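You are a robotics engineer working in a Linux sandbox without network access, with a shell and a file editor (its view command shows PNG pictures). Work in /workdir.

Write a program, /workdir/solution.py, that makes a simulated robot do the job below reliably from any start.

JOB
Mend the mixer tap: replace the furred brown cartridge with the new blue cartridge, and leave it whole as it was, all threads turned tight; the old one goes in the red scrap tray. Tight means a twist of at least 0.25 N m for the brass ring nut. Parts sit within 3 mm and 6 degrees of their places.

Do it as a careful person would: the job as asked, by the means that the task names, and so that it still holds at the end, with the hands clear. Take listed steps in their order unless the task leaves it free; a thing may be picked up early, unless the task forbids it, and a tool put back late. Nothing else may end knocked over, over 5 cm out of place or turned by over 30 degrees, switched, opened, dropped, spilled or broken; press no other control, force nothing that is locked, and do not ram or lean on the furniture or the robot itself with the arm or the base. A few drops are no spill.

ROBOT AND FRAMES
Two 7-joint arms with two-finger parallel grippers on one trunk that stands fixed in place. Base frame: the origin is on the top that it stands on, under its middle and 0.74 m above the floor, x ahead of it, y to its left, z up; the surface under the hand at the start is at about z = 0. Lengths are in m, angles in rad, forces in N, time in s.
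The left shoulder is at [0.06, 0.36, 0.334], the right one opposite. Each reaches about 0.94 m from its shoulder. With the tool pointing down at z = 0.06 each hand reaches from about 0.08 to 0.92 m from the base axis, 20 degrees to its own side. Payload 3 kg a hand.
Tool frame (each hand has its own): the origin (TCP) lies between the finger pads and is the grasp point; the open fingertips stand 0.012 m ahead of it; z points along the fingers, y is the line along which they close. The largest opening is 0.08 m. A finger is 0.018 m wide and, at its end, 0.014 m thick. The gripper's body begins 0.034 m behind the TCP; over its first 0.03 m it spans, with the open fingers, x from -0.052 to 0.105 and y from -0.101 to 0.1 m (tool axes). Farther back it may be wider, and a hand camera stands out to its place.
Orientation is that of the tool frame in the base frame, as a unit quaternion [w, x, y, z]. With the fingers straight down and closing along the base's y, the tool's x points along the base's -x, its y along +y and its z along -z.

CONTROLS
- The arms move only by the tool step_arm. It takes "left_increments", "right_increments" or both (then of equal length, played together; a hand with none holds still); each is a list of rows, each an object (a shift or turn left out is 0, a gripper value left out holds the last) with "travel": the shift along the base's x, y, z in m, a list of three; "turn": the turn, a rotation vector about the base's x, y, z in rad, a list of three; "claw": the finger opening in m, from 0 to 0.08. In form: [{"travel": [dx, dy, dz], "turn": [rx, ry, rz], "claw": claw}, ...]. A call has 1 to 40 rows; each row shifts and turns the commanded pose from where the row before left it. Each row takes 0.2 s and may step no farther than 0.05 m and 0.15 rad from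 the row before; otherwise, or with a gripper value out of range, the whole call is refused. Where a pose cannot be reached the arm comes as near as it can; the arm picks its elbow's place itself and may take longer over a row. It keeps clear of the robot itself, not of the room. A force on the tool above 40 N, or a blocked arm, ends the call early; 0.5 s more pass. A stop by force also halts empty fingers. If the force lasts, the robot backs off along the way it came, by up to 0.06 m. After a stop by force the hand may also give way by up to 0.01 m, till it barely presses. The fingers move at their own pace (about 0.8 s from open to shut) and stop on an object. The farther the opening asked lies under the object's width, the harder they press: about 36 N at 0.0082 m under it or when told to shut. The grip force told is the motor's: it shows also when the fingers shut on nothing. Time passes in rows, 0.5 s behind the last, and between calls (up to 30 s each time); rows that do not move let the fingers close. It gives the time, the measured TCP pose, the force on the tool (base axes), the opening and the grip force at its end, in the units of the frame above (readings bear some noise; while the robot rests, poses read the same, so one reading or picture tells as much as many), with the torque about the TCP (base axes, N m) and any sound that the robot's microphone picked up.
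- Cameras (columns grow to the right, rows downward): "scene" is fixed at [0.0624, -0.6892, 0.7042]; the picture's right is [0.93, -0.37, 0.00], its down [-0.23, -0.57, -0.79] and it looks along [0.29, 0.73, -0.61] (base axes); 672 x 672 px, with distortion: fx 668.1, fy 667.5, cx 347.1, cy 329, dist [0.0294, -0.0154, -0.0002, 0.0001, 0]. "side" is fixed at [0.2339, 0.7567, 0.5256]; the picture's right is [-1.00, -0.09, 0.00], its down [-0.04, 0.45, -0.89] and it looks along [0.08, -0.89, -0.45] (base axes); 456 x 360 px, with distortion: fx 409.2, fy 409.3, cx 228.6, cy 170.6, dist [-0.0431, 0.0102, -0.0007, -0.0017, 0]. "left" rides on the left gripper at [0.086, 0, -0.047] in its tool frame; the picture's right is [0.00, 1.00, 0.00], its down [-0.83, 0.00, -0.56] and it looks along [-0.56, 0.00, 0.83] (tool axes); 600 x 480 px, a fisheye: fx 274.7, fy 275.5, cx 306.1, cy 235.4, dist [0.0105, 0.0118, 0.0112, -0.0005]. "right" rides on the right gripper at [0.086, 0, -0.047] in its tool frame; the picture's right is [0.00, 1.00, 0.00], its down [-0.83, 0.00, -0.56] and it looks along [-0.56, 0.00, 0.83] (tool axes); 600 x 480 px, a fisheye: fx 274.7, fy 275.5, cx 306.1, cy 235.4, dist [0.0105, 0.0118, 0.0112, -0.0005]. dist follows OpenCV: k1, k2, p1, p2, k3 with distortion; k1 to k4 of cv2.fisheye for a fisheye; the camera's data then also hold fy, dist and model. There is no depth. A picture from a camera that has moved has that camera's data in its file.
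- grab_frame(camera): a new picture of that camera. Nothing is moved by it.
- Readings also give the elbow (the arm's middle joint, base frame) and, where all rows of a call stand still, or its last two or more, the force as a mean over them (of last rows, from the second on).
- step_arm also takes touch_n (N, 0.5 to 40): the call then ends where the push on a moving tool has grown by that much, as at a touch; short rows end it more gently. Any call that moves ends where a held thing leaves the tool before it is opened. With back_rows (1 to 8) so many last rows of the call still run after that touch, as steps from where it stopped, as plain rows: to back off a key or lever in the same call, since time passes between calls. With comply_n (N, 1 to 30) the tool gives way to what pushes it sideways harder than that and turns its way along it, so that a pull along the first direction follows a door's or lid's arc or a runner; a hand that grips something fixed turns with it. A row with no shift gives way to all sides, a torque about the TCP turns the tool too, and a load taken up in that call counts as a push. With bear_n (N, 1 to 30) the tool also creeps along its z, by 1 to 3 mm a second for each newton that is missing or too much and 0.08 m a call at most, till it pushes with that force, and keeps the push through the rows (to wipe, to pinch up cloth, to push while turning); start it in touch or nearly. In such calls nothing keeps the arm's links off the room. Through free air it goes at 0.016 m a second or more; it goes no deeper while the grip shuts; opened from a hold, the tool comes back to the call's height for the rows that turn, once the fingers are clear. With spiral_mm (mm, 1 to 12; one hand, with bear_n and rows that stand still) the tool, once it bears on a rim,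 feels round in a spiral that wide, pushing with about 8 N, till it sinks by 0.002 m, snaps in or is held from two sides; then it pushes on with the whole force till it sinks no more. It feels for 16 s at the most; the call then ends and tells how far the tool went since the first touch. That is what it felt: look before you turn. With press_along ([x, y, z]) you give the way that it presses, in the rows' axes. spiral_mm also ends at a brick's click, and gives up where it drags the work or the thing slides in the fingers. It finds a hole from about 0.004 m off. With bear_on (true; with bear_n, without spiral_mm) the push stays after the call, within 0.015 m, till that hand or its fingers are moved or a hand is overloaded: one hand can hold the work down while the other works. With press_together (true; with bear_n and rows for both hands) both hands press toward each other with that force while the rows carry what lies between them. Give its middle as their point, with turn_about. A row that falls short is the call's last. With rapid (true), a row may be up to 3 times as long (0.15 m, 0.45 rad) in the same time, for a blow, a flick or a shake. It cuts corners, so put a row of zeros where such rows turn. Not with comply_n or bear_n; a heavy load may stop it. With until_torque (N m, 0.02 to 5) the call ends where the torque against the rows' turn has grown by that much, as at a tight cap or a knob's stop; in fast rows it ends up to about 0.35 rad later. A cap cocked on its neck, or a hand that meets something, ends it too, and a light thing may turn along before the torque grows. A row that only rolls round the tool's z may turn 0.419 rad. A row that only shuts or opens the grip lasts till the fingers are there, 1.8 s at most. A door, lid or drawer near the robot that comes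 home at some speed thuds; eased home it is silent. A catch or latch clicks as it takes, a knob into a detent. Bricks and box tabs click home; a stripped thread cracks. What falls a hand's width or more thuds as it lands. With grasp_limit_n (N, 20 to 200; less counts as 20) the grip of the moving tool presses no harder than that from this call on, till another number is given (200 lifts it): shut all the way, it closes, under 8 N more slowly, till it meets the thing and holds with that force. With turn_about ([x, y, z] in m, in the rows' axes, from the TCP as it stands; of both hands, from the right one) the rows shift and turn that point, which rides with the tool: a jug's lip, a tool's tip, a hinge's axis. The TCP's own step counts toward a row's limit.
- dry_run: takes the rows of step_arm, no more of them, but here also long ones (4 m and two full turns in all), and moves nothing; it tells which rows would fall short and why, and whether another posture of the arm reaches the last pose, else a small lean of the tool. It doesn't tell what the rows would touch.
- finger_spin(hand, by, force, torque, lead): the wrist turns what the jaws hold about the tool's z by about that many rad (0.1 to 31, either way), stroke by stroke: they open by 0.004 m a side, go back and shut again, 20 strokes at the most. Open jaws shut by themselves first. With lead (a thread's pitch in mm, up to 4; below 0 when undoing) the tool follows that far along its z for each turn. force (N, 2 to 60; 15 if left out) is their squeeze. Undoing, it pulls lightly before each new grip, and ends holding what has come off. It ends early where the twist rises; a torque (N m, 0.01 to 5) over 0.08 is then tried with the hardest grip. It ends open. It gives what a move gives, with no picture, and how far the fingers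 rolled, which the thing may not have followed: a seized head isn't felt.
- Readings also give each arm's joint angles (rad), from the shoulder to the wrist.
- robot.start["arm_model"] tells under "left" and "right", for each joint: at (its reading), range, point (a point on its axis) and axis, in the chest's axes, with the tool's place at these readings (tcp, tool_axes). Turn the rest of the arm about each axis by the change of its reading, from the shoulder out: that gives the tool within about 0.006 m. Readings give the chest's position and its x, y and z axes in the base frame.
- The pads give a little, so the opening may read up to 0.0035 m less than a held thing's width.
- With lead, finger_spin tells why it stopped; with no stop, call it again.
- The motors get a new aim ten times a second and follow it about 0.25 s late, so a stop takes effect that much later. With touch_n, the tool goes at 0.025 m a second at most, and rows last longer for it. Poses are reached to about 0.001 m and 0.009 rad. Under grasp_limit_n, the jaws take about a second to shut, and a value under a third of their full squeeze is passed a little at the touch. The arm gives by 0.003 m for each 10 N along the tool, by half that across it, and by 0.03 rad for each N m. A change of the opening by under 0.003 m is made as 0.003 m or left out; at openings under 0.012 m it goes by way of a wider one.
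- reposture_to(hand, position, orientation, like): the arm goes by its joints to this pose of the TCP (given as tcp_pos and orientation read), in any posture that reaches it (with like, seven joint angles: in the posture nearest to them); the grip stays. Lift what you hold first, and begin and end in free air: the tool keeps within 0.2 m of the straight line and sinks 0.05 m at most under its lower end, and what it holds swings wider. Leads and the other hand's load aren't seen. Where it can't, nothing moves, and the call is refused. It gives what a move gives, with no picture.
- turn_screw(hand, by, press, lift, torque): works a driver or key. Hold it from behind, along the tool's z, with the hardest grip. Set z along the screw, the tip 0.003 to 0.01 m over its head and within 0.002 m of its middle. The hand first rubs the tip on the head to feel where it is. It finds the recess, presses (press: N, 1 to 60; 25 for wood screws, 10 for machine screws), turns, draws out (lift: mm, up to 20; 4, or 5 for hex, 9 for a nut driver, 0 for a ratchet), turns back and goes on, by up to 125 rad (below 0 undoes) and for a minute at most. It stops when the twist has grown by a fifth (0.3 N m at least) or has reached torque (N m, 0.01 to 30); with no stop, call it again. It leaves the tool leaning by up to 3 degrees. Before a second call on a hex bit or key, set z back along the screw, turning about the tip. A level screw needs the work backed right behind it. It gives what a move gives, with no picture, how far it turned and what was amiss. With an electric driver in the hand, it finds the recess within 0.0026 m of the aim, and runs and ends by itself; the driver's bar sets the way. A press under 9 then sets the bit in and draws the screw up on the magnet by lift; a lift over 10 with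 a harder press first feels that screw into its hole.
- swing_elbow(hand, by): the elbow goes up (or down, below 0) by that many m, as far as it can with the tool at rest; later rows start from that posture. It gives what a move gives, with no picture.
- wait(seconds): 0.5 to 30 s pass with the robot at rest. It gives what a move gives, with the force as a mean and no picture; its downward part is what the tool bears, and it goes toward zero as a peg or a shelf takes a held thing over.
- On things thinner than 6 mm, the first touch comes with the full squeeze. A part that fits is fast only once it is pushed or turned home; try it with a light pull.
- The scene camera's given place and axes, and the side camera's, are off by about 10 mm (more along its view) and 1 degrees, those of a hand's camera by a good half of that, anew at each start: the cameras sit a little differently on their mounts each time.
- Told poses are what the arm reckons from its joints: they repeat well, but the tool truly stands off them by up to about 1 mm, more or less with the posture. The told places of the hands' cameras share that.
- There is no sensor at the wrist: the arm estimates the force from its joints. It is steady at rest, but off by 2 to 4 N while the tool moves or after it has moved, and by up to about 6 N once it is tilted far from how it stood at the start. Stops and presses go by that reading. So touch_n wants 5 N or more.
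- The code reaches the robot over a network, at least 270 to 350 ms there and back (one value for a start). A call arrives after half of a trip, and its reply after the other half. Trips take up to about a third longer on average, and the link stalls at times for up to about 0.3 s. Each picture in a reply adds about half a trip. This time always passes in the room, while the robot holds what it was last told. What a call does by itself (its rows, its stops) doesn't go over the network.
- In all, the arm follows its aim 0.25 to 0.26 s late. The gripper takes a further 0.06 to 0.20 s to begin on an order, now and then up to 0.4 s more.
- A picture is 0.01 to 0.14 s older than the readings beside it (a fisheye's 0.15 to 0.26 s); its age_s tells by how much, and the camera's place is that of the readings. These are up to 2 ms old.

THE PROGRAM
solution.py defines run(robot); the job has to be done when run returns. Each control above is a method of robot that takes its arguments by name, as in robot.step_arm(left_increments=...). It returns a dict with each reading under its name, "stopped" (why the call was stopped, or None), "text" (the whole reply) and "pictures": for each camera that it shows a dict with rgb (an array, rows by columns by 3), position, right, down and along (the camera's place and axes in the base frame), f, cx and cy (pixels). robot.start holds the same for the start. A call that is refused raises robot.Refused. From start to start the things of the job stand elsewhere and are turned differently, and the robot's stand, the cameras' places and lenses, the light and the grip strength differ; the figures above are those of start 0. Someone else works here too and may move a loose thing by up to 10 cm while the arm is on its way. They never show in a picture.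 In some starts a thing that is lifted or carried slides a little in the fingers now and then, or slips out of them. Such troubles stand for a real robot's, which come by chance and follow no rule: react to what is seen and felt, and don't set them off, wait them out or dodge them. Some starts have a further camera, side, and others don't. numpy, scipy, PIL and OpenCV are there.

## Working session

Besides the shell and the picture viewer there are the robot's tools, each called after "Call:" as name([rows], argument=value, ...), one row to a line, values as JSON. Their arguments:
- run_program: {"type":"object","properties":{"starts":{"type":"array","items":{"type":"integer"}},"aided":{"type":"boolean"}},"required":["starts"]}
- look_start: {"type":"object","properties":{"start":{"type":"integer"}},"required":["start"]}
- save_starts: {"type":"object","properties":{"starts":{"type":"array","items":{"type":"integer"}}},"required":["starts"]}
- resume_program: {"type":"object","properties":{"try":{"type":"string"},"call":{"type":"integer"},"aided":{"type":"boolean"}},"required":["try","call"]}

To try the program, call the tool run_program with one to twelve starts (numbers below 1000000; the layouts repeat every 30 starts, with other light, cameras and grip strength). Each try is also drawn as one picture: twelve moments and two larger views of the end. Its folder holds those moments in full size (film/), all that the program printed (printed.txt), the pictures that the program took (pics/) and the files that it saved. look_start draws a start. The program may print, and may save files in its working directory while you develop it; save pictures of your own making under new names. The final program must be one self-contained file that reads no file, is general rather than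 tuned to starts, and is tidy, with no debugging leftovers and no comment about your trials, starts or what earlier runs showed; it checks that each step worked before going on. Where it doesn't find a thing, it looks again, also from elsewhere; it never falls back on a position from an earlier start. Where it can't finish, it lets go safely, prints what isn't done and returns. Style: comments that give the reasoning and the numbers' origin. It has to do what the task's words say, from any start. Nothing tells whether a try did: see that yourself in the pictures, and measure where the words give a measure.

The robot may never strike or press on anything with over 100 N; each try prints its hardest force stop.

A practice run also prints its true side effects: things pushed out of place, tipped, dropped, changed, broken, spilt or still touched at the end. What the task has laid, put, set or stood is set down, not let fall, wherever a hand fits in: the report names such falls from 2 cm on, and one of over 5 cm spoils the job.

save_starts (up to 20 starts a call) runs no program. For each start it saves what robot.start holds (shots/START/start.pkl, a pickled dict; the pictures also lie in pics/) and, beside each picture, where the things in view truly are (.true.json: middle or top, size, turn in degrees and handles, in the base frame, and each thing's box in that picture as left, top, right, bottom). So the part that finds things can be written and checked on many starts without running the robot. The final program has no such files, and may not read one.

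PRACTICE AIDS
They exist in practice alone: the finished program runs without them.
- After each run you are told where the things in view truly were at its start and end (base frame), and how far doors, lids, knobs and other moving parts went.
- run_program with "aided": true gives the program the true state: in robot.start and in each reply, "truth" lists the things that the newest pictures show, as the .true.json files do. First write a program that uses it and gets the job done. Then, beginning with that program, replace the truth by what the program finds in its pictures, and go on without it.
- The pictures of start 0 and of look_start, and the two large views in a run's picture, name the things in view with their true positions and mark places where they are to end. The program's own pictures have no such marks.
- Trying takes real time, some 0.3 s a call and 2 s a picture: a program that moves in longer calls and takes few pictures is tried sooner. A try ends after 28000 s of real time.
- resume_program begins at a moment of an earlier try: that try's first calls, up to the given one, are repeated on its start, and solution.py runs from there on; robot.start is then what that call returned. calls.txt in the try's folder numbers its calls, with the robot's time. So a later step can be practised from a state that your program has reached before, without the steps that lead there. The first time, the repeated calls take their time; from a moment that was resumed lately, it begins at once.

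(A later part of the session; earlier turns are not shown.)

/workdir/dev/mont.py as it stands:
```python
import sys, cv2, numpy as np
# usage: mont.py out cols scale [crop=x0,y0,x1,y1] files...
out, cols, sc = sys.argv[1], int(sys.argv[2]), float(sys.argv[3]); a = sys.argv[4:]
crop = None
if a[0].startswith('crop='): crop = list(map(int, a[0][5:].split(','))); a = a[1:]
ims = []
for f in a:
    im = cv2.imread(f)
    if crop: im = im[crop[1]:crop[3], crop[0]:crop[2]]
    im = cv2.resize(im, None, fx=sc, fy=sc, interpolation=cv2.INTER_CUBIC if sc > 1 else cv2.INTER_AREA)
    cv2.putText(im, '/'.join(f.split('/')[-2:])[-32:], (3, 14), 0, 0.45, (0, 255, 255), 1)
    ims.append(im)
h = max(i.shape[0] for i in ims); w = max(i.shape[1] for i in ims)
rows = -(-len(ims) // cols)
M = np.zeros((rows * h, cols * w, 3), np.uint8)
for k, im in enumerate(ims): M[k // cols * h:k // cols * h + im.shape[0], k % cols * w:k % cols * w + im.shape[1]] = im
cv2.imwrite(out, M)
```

View /tmp/a.png

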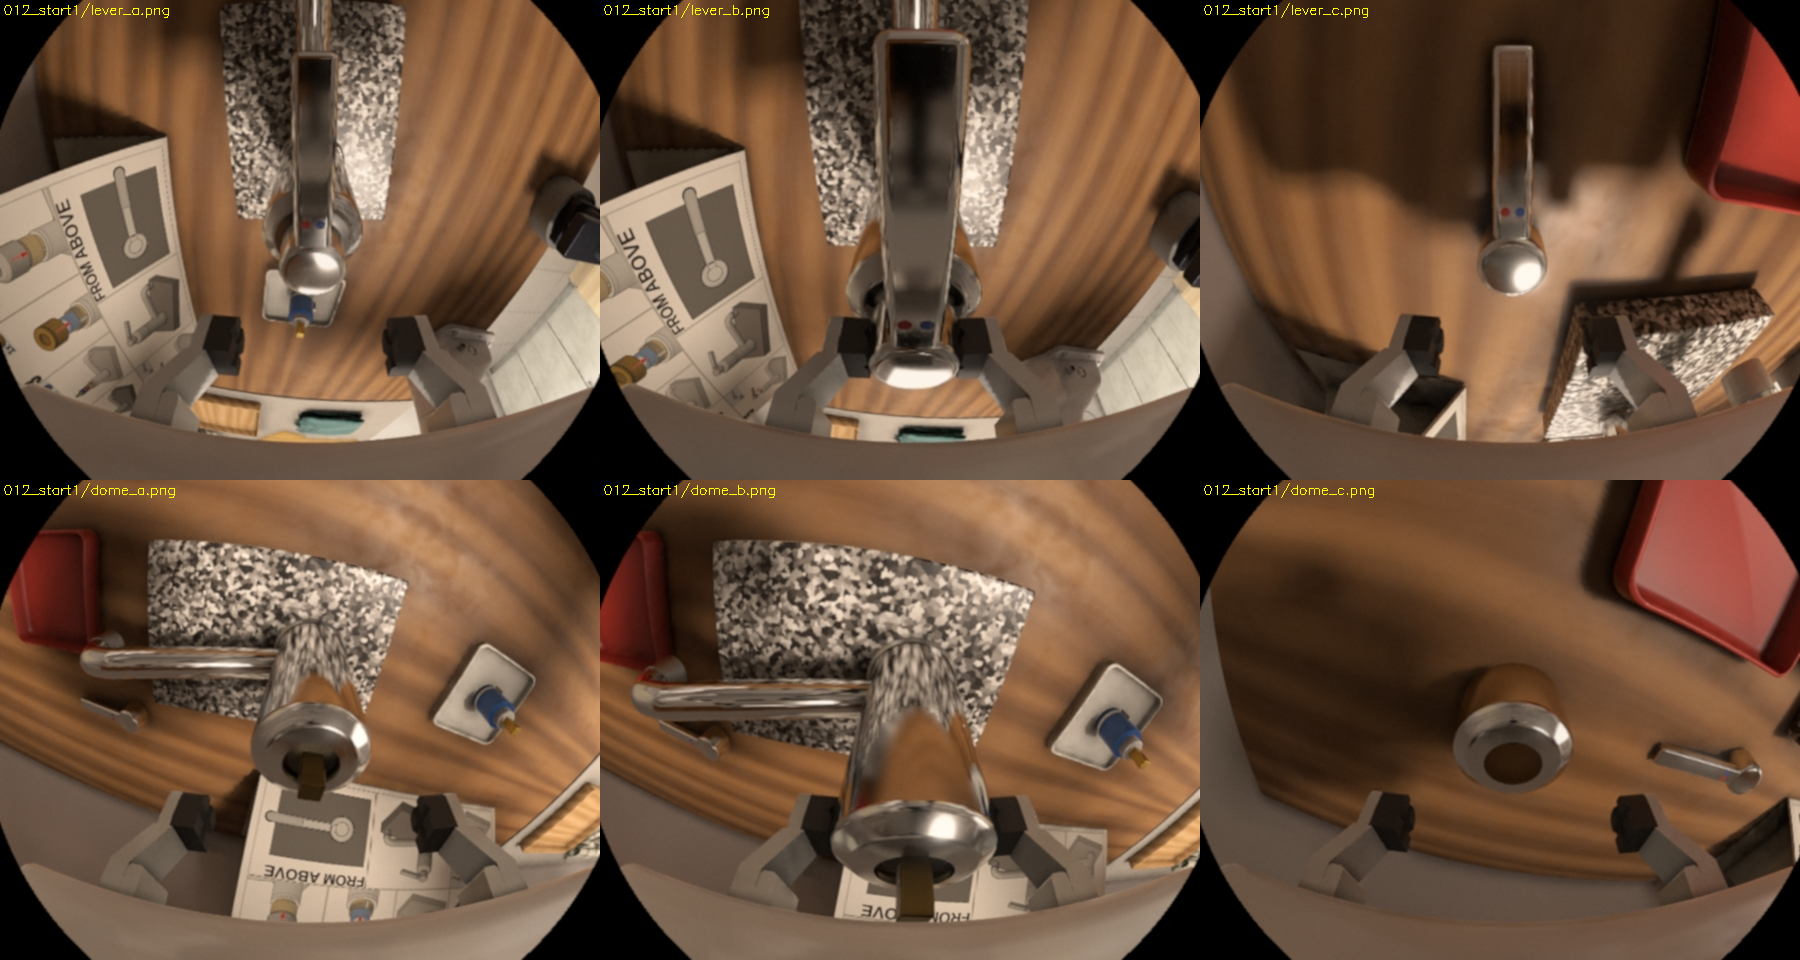

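View /tmp/b.png

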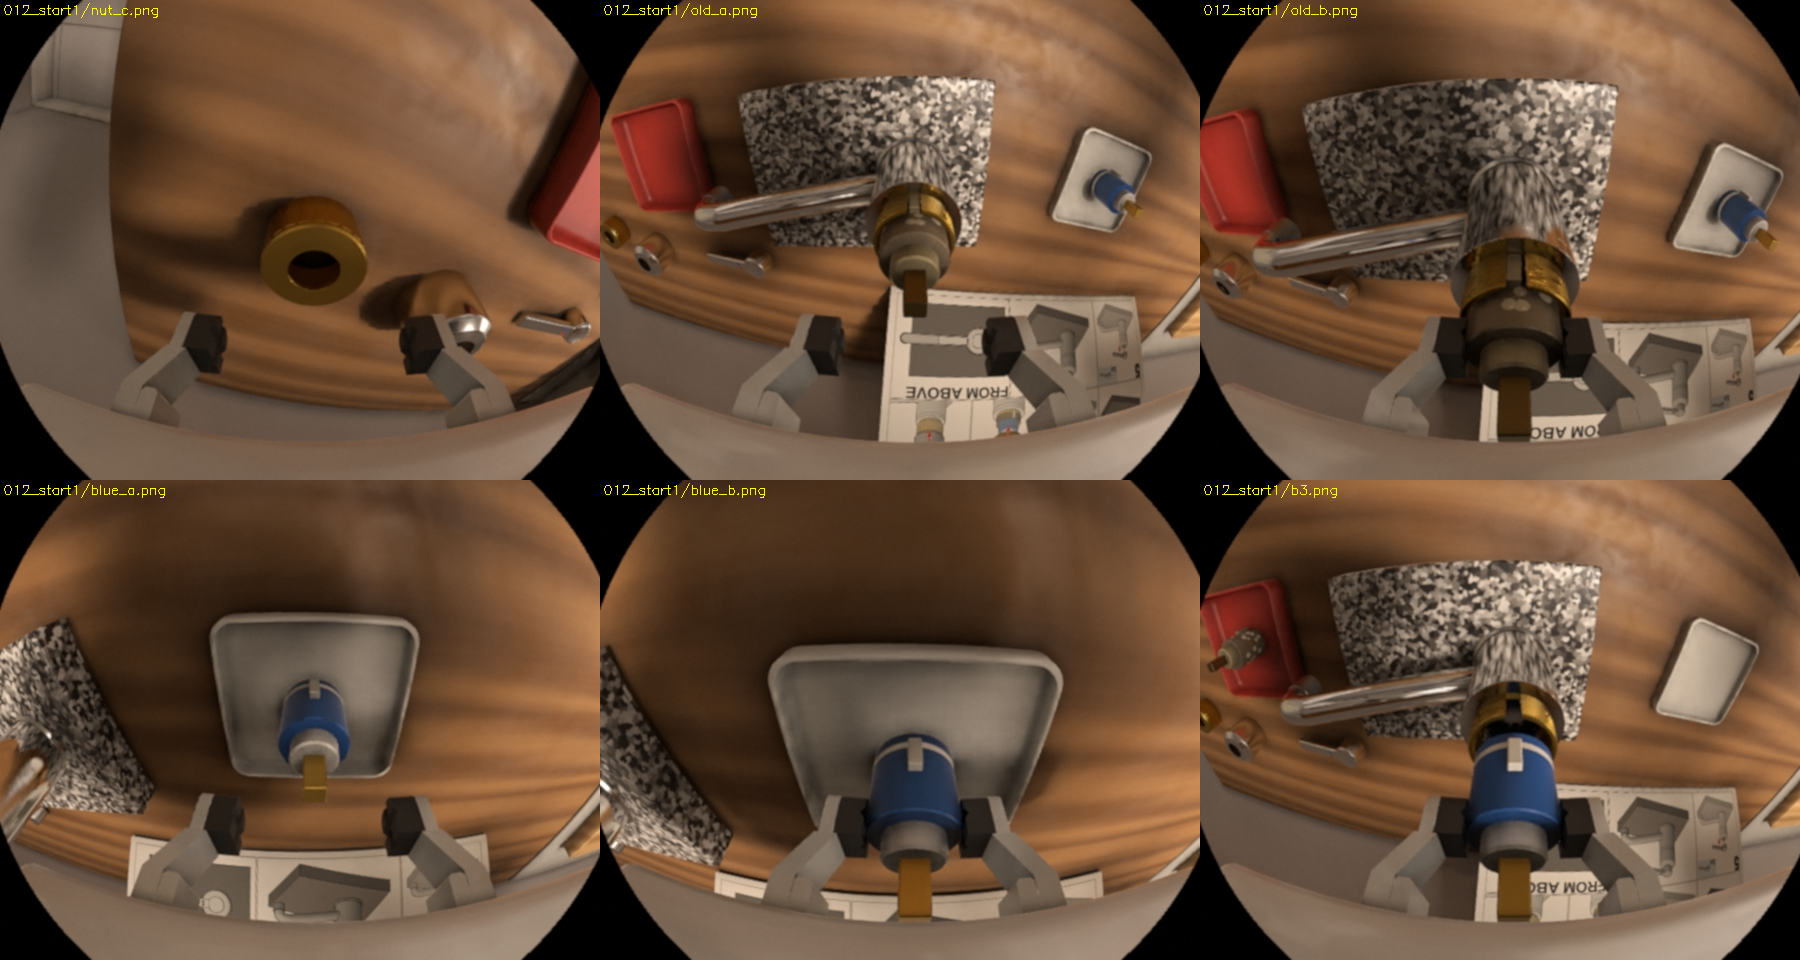

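View /tmp/c.png

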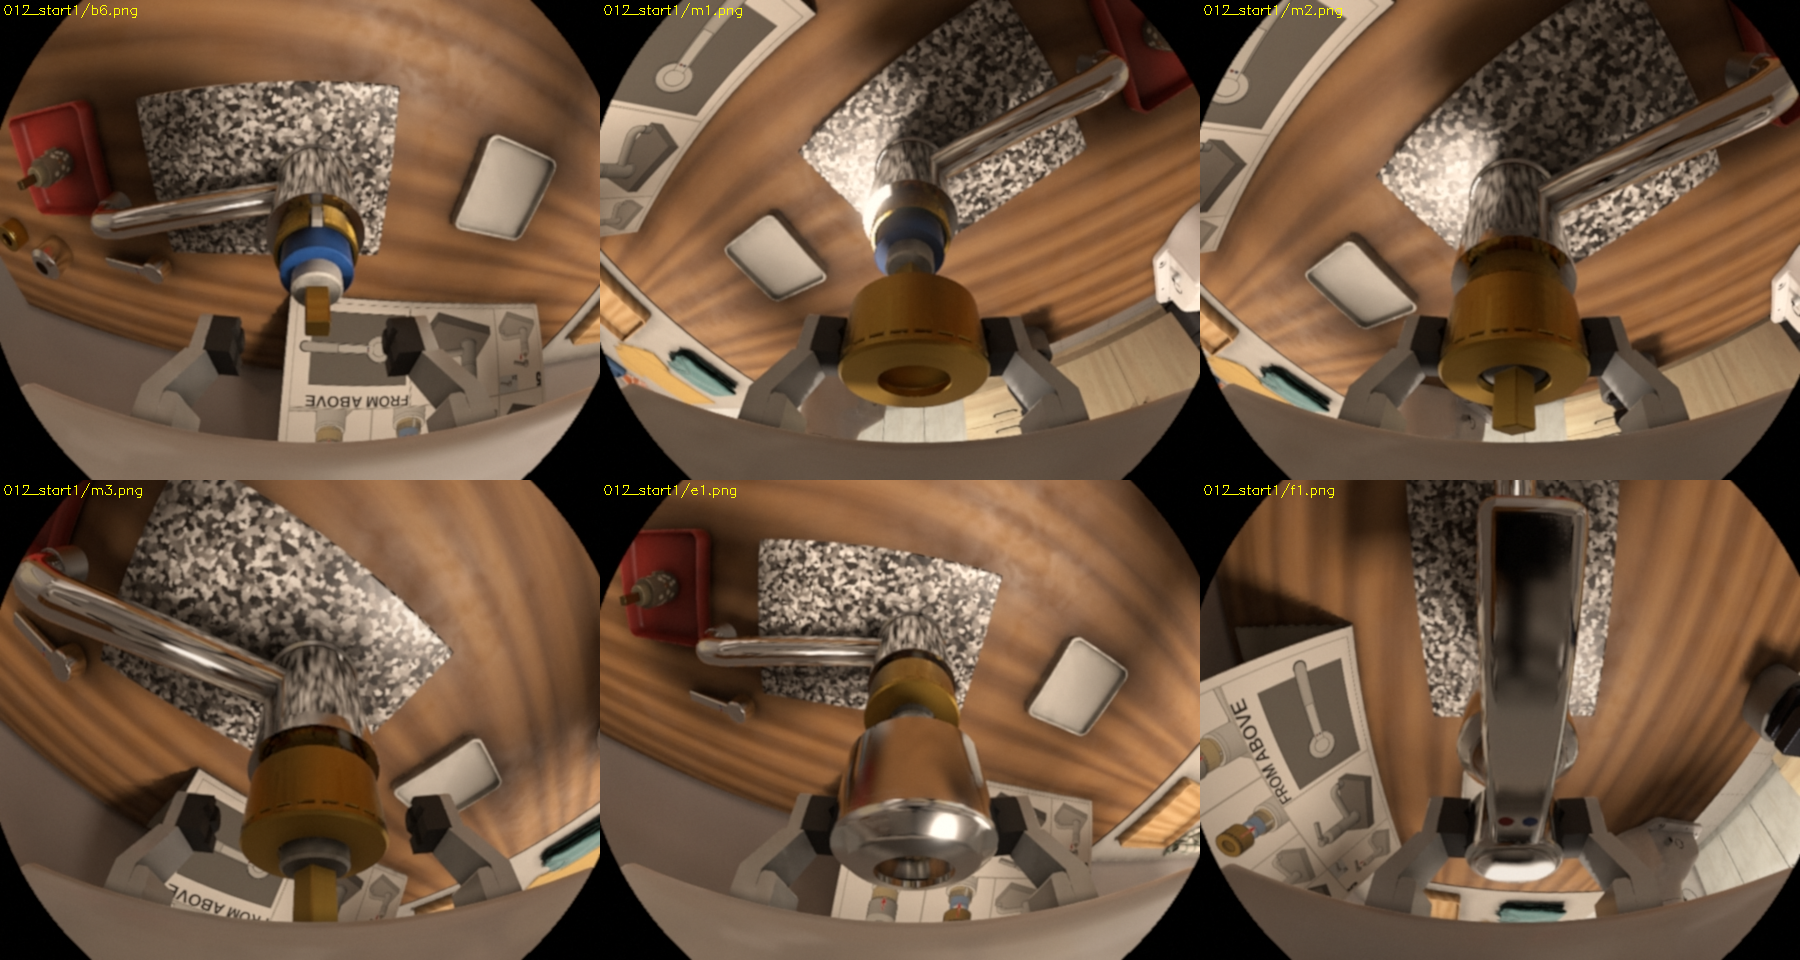

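```bash
cd /workdir; python dev/mont.py /tmp/a.png 5 0.55 $(for i in $(seq 0 19); do echo shots/$i/pics/000_scene.png; done); python dev/mont.py /tmp/b.png 5 0.62 $(for i in $(seq 0 19); do echo shots/$i/pics/000_right.png; done)
```

```text
(no output)
```

View /tmp/a.png

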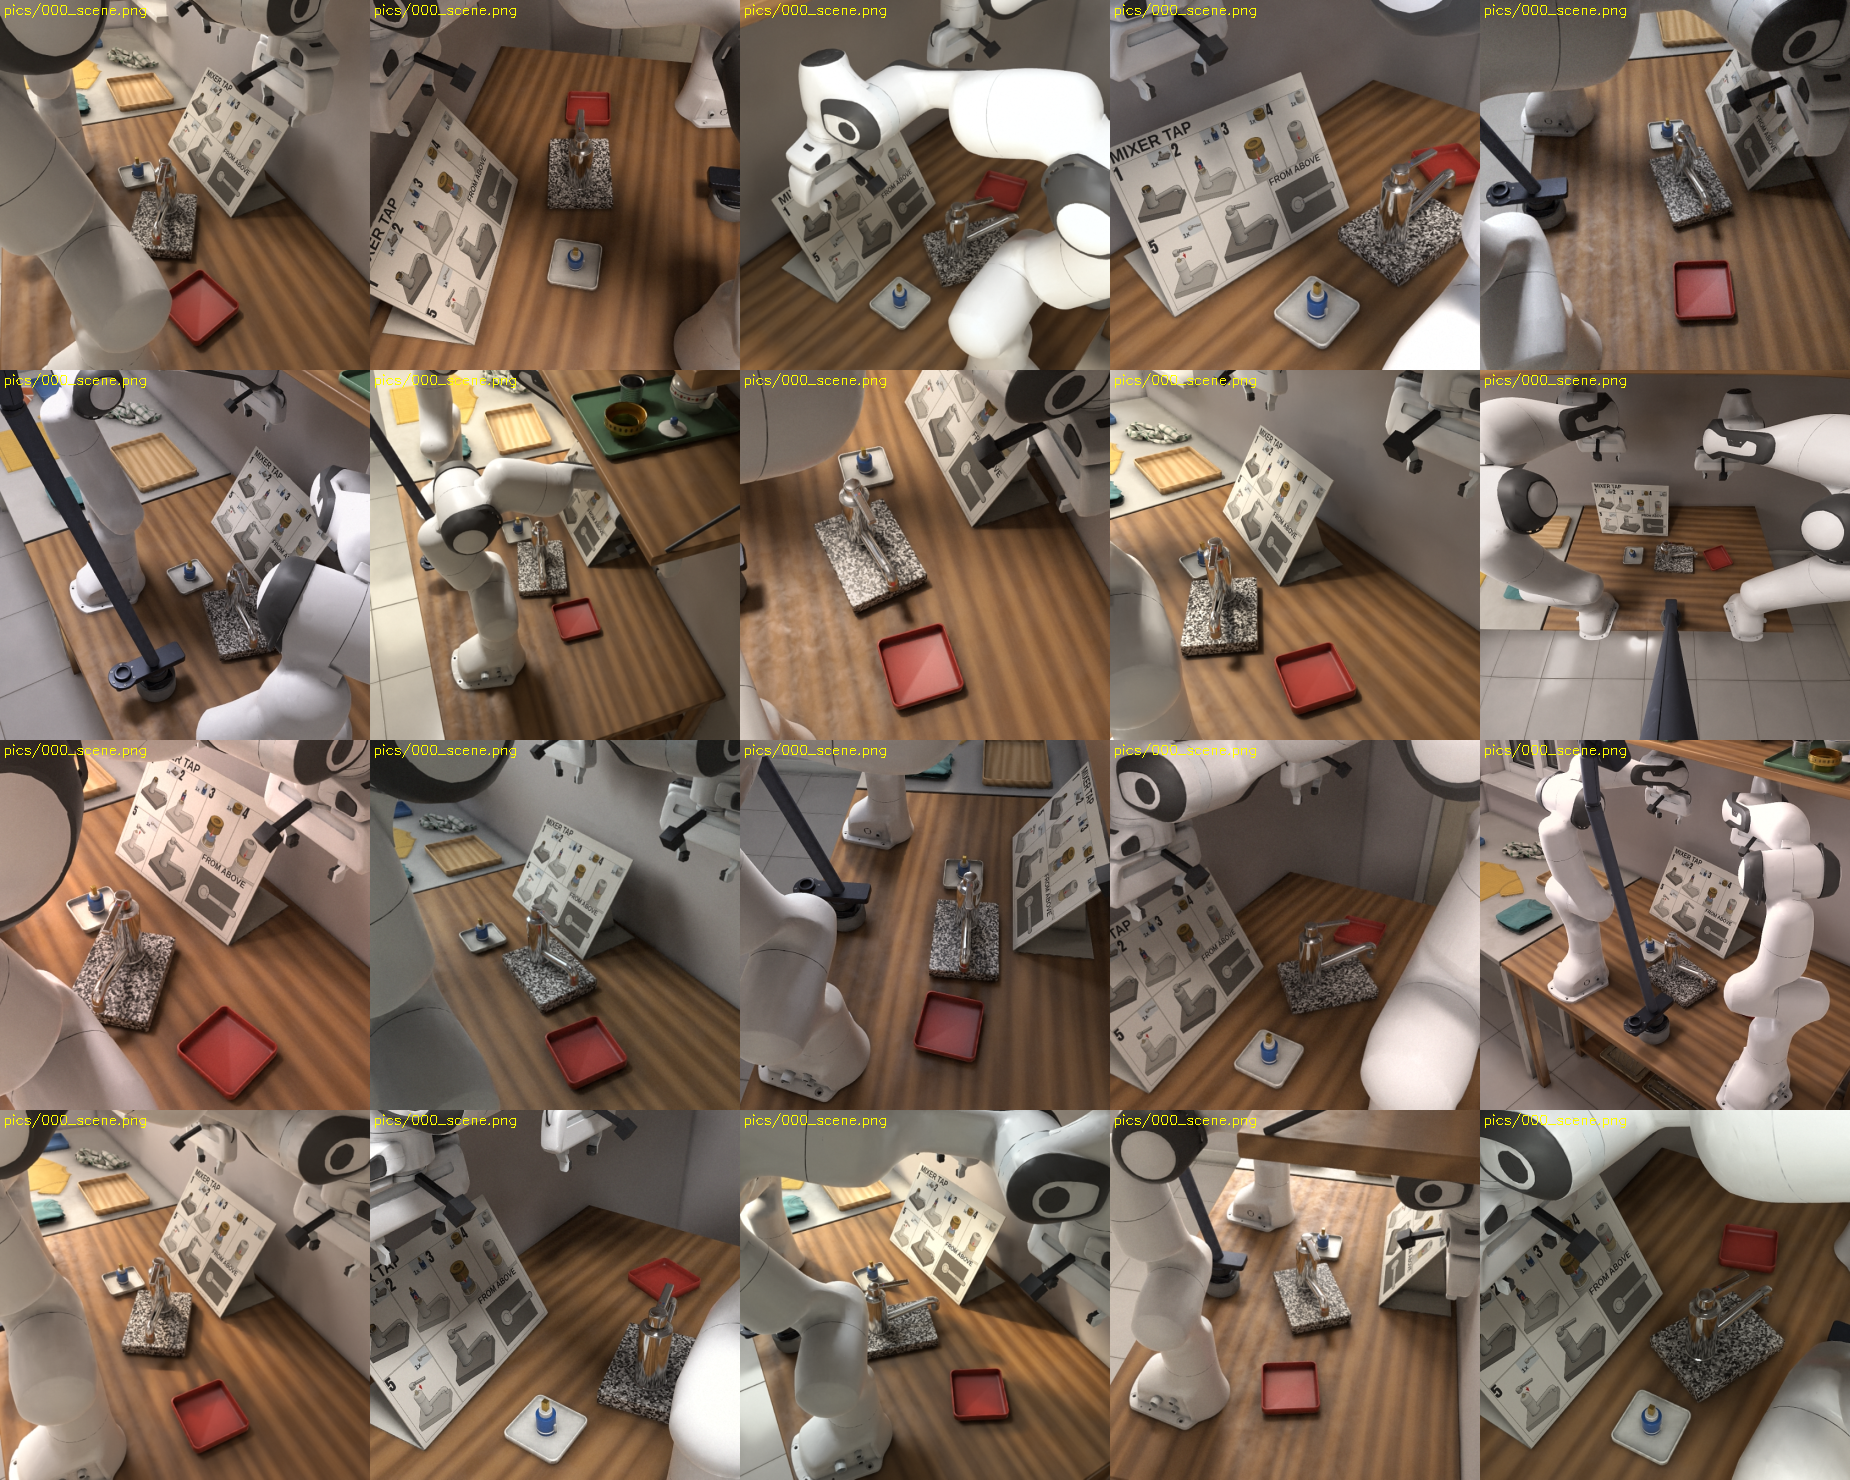

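View /tmp/b.png

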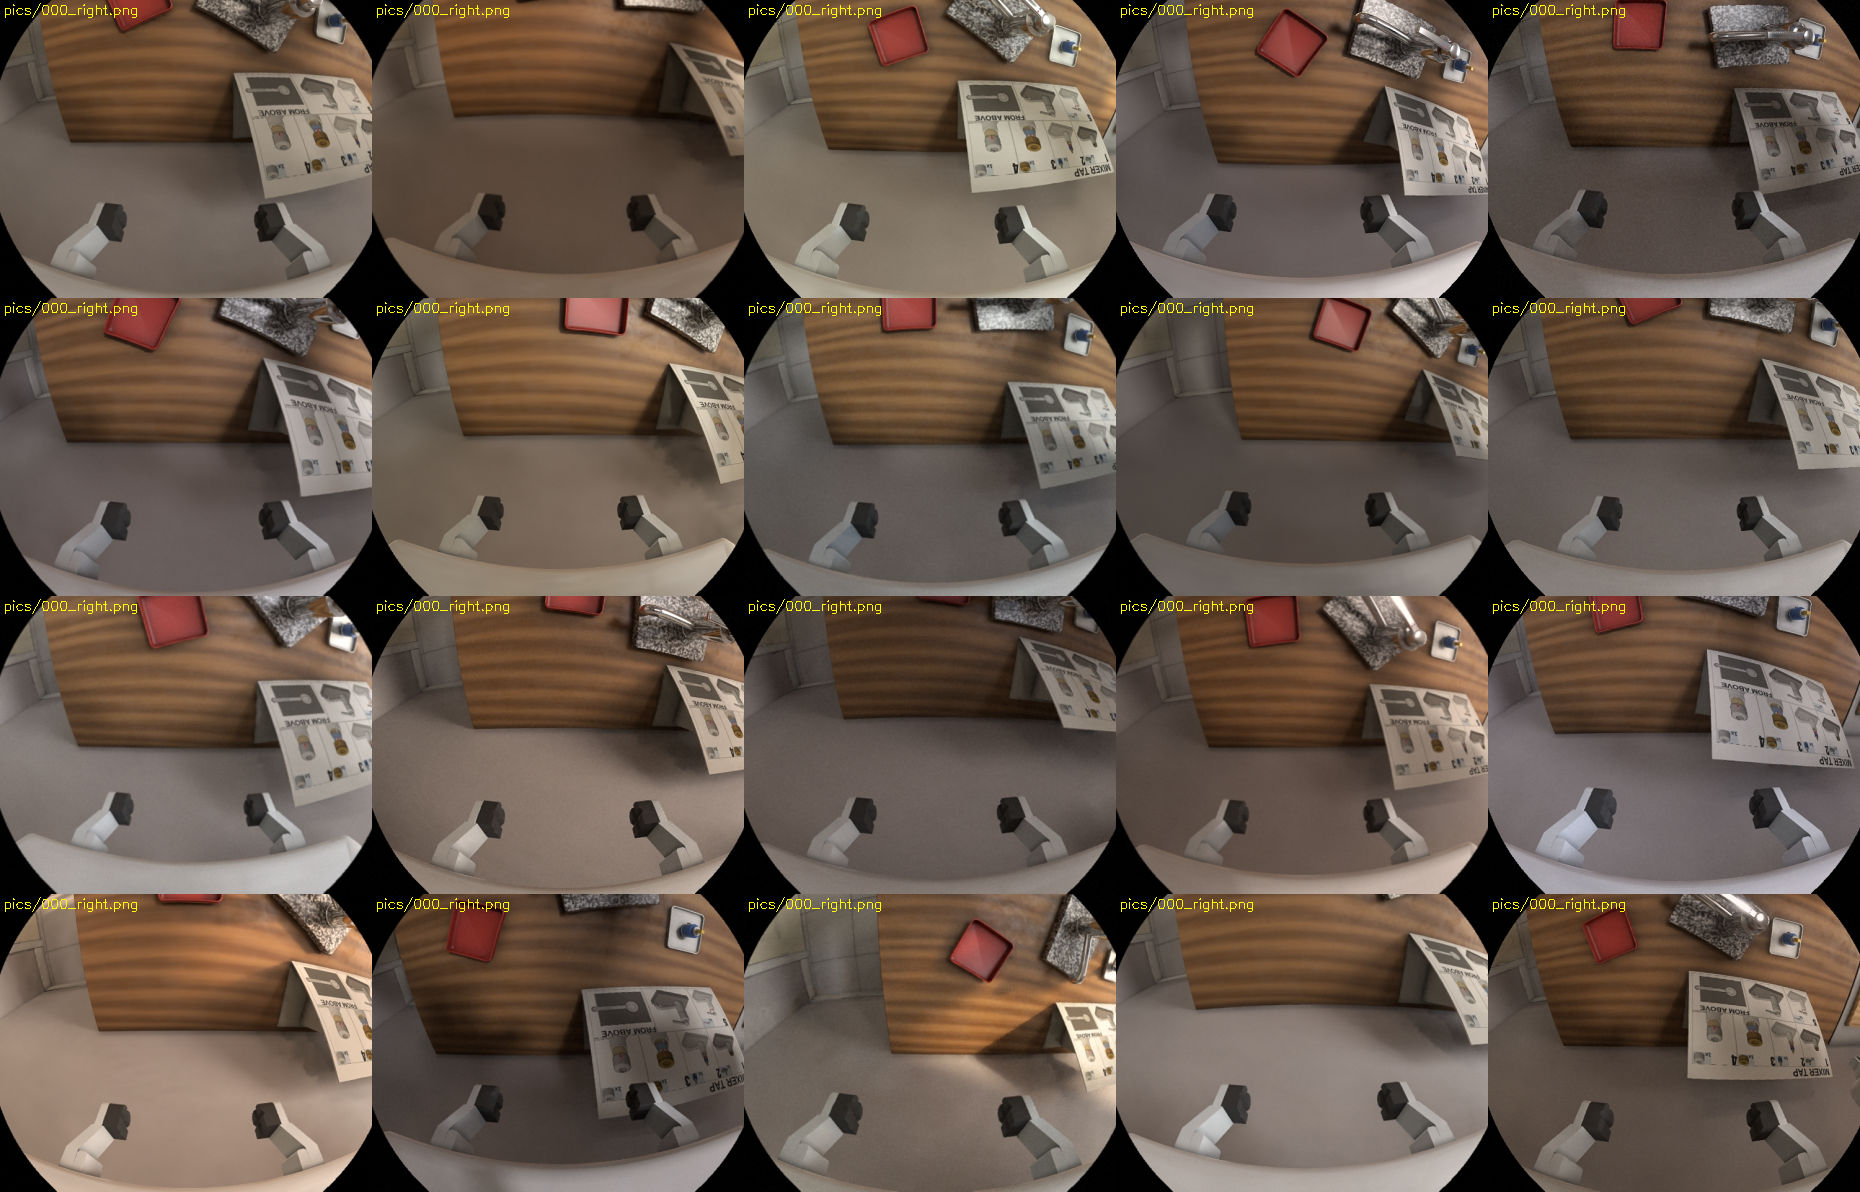

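```bash
cd /workdir; python - <<'E'
import pickle, numpy as np, json
from scipy.spatial.transform import Rotation as Rot
np.set_printoptions(suppress=True, linewidth=200)
for i in range(20):
    d=pickle.load(open(f'shots/{i}/start.pkl','rb'))
    for h in ('right','left'):
        p=d['pictures'][h]; q=d[h+'_orientation']; R=Rot.from_quat([*q[1:],q[0]]).as_matrix()
        print(i,h,(R.T@(np.array(p['position'])-d[h+'_tcp_pos'])).round(4),(R.T@p['along']).round(3),(R.T@p['right']).round(3),p['f'],p['fy'],p['cx'],p['cy'],p['dist'],p['rgb'].shape)
E
```

```text
0 right [ 0.085   0.0015 -0.0473] [-0.562 -0.     0.827] [0.    1.    0.001] 274.7 275.5 306.1 235.4 [ 0.0105  0.0118  0.0112 -0.0005] (480, 600, 3)
0 left [ 0.0855  0.0001 -0.0473] [-0.563  0.001  0.827] [ 0.001  1.    -0.   ] 274.7 275.5 306.1 235.4 [ 0.0105  0.0118  0.0112 -0.0005] (480, 600, 3)
1 right [ 0.0857 -0.0013 -0.0475] [-0.562  0.     0.827] [ 0.  1. -0.] 274.7 275.5 306.1 235.4 [ 0.0105  0.0118  0.0112 -0.0005] (480, 600, 3)
1 left [ 0.0859 -0.0002 -0.0474] [-0.562 -0.001  0.827] [-0.001  1.     0.   ] 274.7 275.5 306.1 235.4 [ 0.0105  0.0118  0.0112 -0.0005] (480, 600, 3)
2 right [ 0.0858  0.0021 -0.0472] [-0.562 -0.002  0.827] [-0.002  1.     0.   ] 274.7 275.5 306.1 235.4 [ 0.0105  0.0118  0.0112 -0.0005] (480, 600, 3)
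2 left [ 0.0855  0.0001 -0.0472] [-0.562  0.     0.827] [-0.001  1.    -0.001] 274.7 275.5 306.1 235.4 [ 0.0105  0.0118  0.0112 -0.0005] (480, 600, 3)
3 right [ 0.0862  0.0016 -0.0472] [-0.564  0.     0.826] [-0.     1.    -0.001] 274.7 275.5 306.1 235.4 [ 0.0105  0.0118  0.0112 -0.0005] (480, 600, 3)
3 left [ 0.0859  0.0006 -0.047 ] [-0.564  0.     0.826] [-0.001  1.    -0.001] 274.7 275.5 306.1 235.4 [ 0.0105  0.0118  0.0112 -0.0005] (480, 600, 3)
4 right [ 0.0861  0.0016 -0.0473] [-0.562 -0.     0.827] [-0.  1.  0.] 274.7 275.5 306.1 235.4 [ 0.0105  0.0118  0.0112 -0.0005] (480, 600, 3)
4 left [ 0.0852  0.0006 -0.0471] [-0.562 -0.     0.827] [-0.     1.     0.001] 274.7 275.5 306.1 235.4 [ 0.0105  0.0118  0.0112 -0.0005] (480, 600, 3)
5 right [ 0.0843 -0.001  -0.0473] [-0.563  0.     0.826] [0. 1. 0.] 274.7 275.5 306.1 235.4 [ 0.0105  0.0118  0.0112 -0.0005] (480, 600, 3)
5 left [ 0.0857 -0.0003 -0.047 ] [-0.564 -0.001  0.826] [-0.     1.     0.001] 274.7 275.5 306.1 235.4 [ 0.0105  0.0118  0.0112 -0.0005] (480, 600, 3)
6 right [ 0.0843  0.0009 -0.0473] [-0.563  0.001  0.827] [ 0.001  1.    -0.001] 274.7 275.5 306.1 235.4 [ 0.0105  0.0118  0.0112 -0.0005] (480, 600, 3)
6 left [ 0.0855 -0.0004 -0.0472] [-0.562  0.002  0.827] [ 0.002  1.    -0.001] 274.7 275.5 306.1 235.4 [ 0.0105  0.0118  0.0112 -0.0005] (480, 600, 3)
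7 right [ 0.0845 -0.0012 -0.0475] [-0.563  0.002  0.826] [ 0.002  1.    -0.001] 274.7 275.5 306.1 235.4 [ 0.0105  0.0118  0.0112 -0.0005] (480, 600, 3)
7 left [ 0.0855 -0.0003 -0.0471] [-0.563  0.002  0.827] [ 0.001  1.    -0.002] 274.7 275.5 306.1 235.4 [ 0.0105  0.0118  0.0112 -0.0005] (480, 600, 3)
8 right [ 0.0856  0.0016 -0.0473] [-0.564 -0.001  0.826] [-0.001  1.     0.001] 274.7 275.5 306.1 235.4 [ 0.0105  0.0118  0.0112 -0.0005] (480, 600, 3)
8 left [ 0.0856  0.0003 -0.0471] [-0.563 -0.001  0.826] [-0.001  1.     0.   ] 274.7 275.5 306.1 235.4 [ 0.0105  0.0118  0.0112 -0.0005] (480, 600, 3)
9 right [ 0.0877  0.001  -0.0474] [-0.562  0.001  0.827] [ 0.     1.    -0.001] 274.7 275.5 306.1 235.4 [ 0.0105  0.0118  0.0112 -0.0005] (480, 600, 3)
9 left [ 0.0862  0.0002 -0.0472] [-0.563  0.     0.827] [0.001 1.    0.   ] 274.7 275.5 306.1 235.4 [ 0.0105  0.0118  0.0112 -0.0005] (480, 600, 3)
10 right [ 0.0841 -0.0012 -0.0468] [-0.563  0.001  0.826] [-0.     1.    -0.002] 274.7 275.5 306.1 235.4 [ 0.0105  0.0118  0.0112 -0.0005] (480, 600, 3)
10 left [ 0.0855 -0.0003 -0.0472] [-0.564  0.001  0.826] [-0.001  1.    -0.002] 274.7 275.5 306.1 235.4 [ 0.0105  0.0118  0.0112 -0.0005] (480, 600, 3)
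11 right [ 0.087  -0.0017 -0.0474] [-0.562  0.002  0.827] [ 0.001  1.    -0.001] 274.7 275.5 306.1 235.4 [ 0.0105  0.0118  0.0112 -0.0005] (480, 600, 3)
11 left [ 0.0863 -0.     -0.047 ] [-0.562  0.001  0.827] [-0.     1.    -0.001] 274.7 275.5 306.1 235.4 [ 0.0105  0.0118  0.0112 -0.0005] (480, 600, 3)
12 right [ 0.0859 -0.0018 -0.0473] [-0.561 -0.     0.828] [0. 1. 0.] 274.7 275.5 306.1 235.4 [ 0.0105  0.0118  0.0112 -0.0005] (480, 600, 3)
12 left [ 0.0862 -0.0005 -0.0469] [-0.561  0.001  0.828] [ 0.  1. -0.] 274.7 275.5 306.1 235.4 [ 0.0105  0.0118  0.0112 -0.0005] (480, 600, 3)
13 right [ 0.0846 -0.0013 -0.0477] [-0.563 -0.002  0.827] [-0.002  1.     0.001] 274.7 275.5 306.1 235.4 [ 0.0105  0.0118  0.0112 -0.0005] (480, 600, 3)
13 left [ 0.0854 -0.0003 -0.047 ] [-0.564 -0.002  0.826] [-0.002  1.     0.001] 274.7 275.5 306.1 235.4 [ 0.0105  0.0118  0.0112 -0.0005] (480, 600, 3)
14 right [ 0.0853  0.0018 -0.0472] [-0.563  0.001  0.827] [ 0.001  1.    -0.001] 274.7 275.5 306.1 235.4 [ 0.0105  0.0118  0.0112 -0.0005] (480, 600, 3)
14 left [ 0.0854  0.0004 -0.047 ] [-0.562  0.001  0.827] [0.002 1.    0.001] 274.7 275.5 306.1 235.4 [ 0.0105  0.0118  0.0112 -0.0005] (480, 600, 3)
15 right [ 0.0852  0.0018 -0.0475] [-0.563 -0.001  0.827] [-0.     1.     0.001] 274.7 275.5 306.1 235.4 [ 0.0105  0.0118  0.0112 -0.0005] (480, 600, 3)
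15 left [ 0.0841  0.     -0.0417] [-0.562 -0.     0.827] [0.001 1.    0.001] 274.7 275.5 306.1 235.4 [ 0.0105  0.0118  0.0112 -0.0005] (480, 600, 3)
16 right [ 0.0868  0.0009 -0.0471] [-0.562  0.     0.827] [-0.  1. -0.] 274.7 275.5 306.1 235.4 [ 0.0105  0.0118  0.0112 -0.0005] (480, 600, 3)
16 left [ 0.0857  0.0004 -0.047 ] [-0.562 -0.     0.827] [-0.001  1.    -0.001] 274.7 275.5 306.1 235.4 [ 0.0105  0.0118  0.0112 -0.0005] (480, 600, 3)
17 right [ 0.0855  0.0013 -0.0474] [-0.561  0.002  0.828] [ 0.001  1.    -0.002] 274.7 275.5 306.1 235.4 [ 0.0105  0.0118  0.0112 -0.0005] (480, 600, 3)
17 left [ 0.0857  0.0003 -0.0472] [-0.562  0.     0.827] [-0.001  1.    -0.001] 274.7 275.5 306.1 235.4 [ 0.0105  0.0118  0.0112 -0.0005] (480, 600, 3)
18 right [ 0.0853 -0.0017 -0.0472] [-0.562  0.     0.827] [0. 1. 0.] 274.7 275.5 306.1 235.4 [ 0.0105  0.0118  0.0112 -0.0005] (480, 600, 3)
18 left [ 0.0861 -0.0005 -0.047 ] [-0.561  0.     0.828] [0. 1. 0.] 274.7 275.5 306.1 235.4 [ 0.0105  0.0118  0.0112 -0.0005] (480, 600, 3)
19 right [ 0.0873 -0.0005 -0.0475] [-0.561 -0.     0.828] [-0.001  1.    -0.001] 274.7 275.5 306.1 235.4 [ 0.0105  0.0118  0.0112 -0.0005] (480, 600, 3)
19 left [ 0.0861  0.     -0.047 ] [-0.561  0.001  0.828] [ 0.     1.    -0.001] 274.7 275.5 306.1 235.4 [ 0.0105  0.0118  0.0112 -0.0005] (480, 600, 3)
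```

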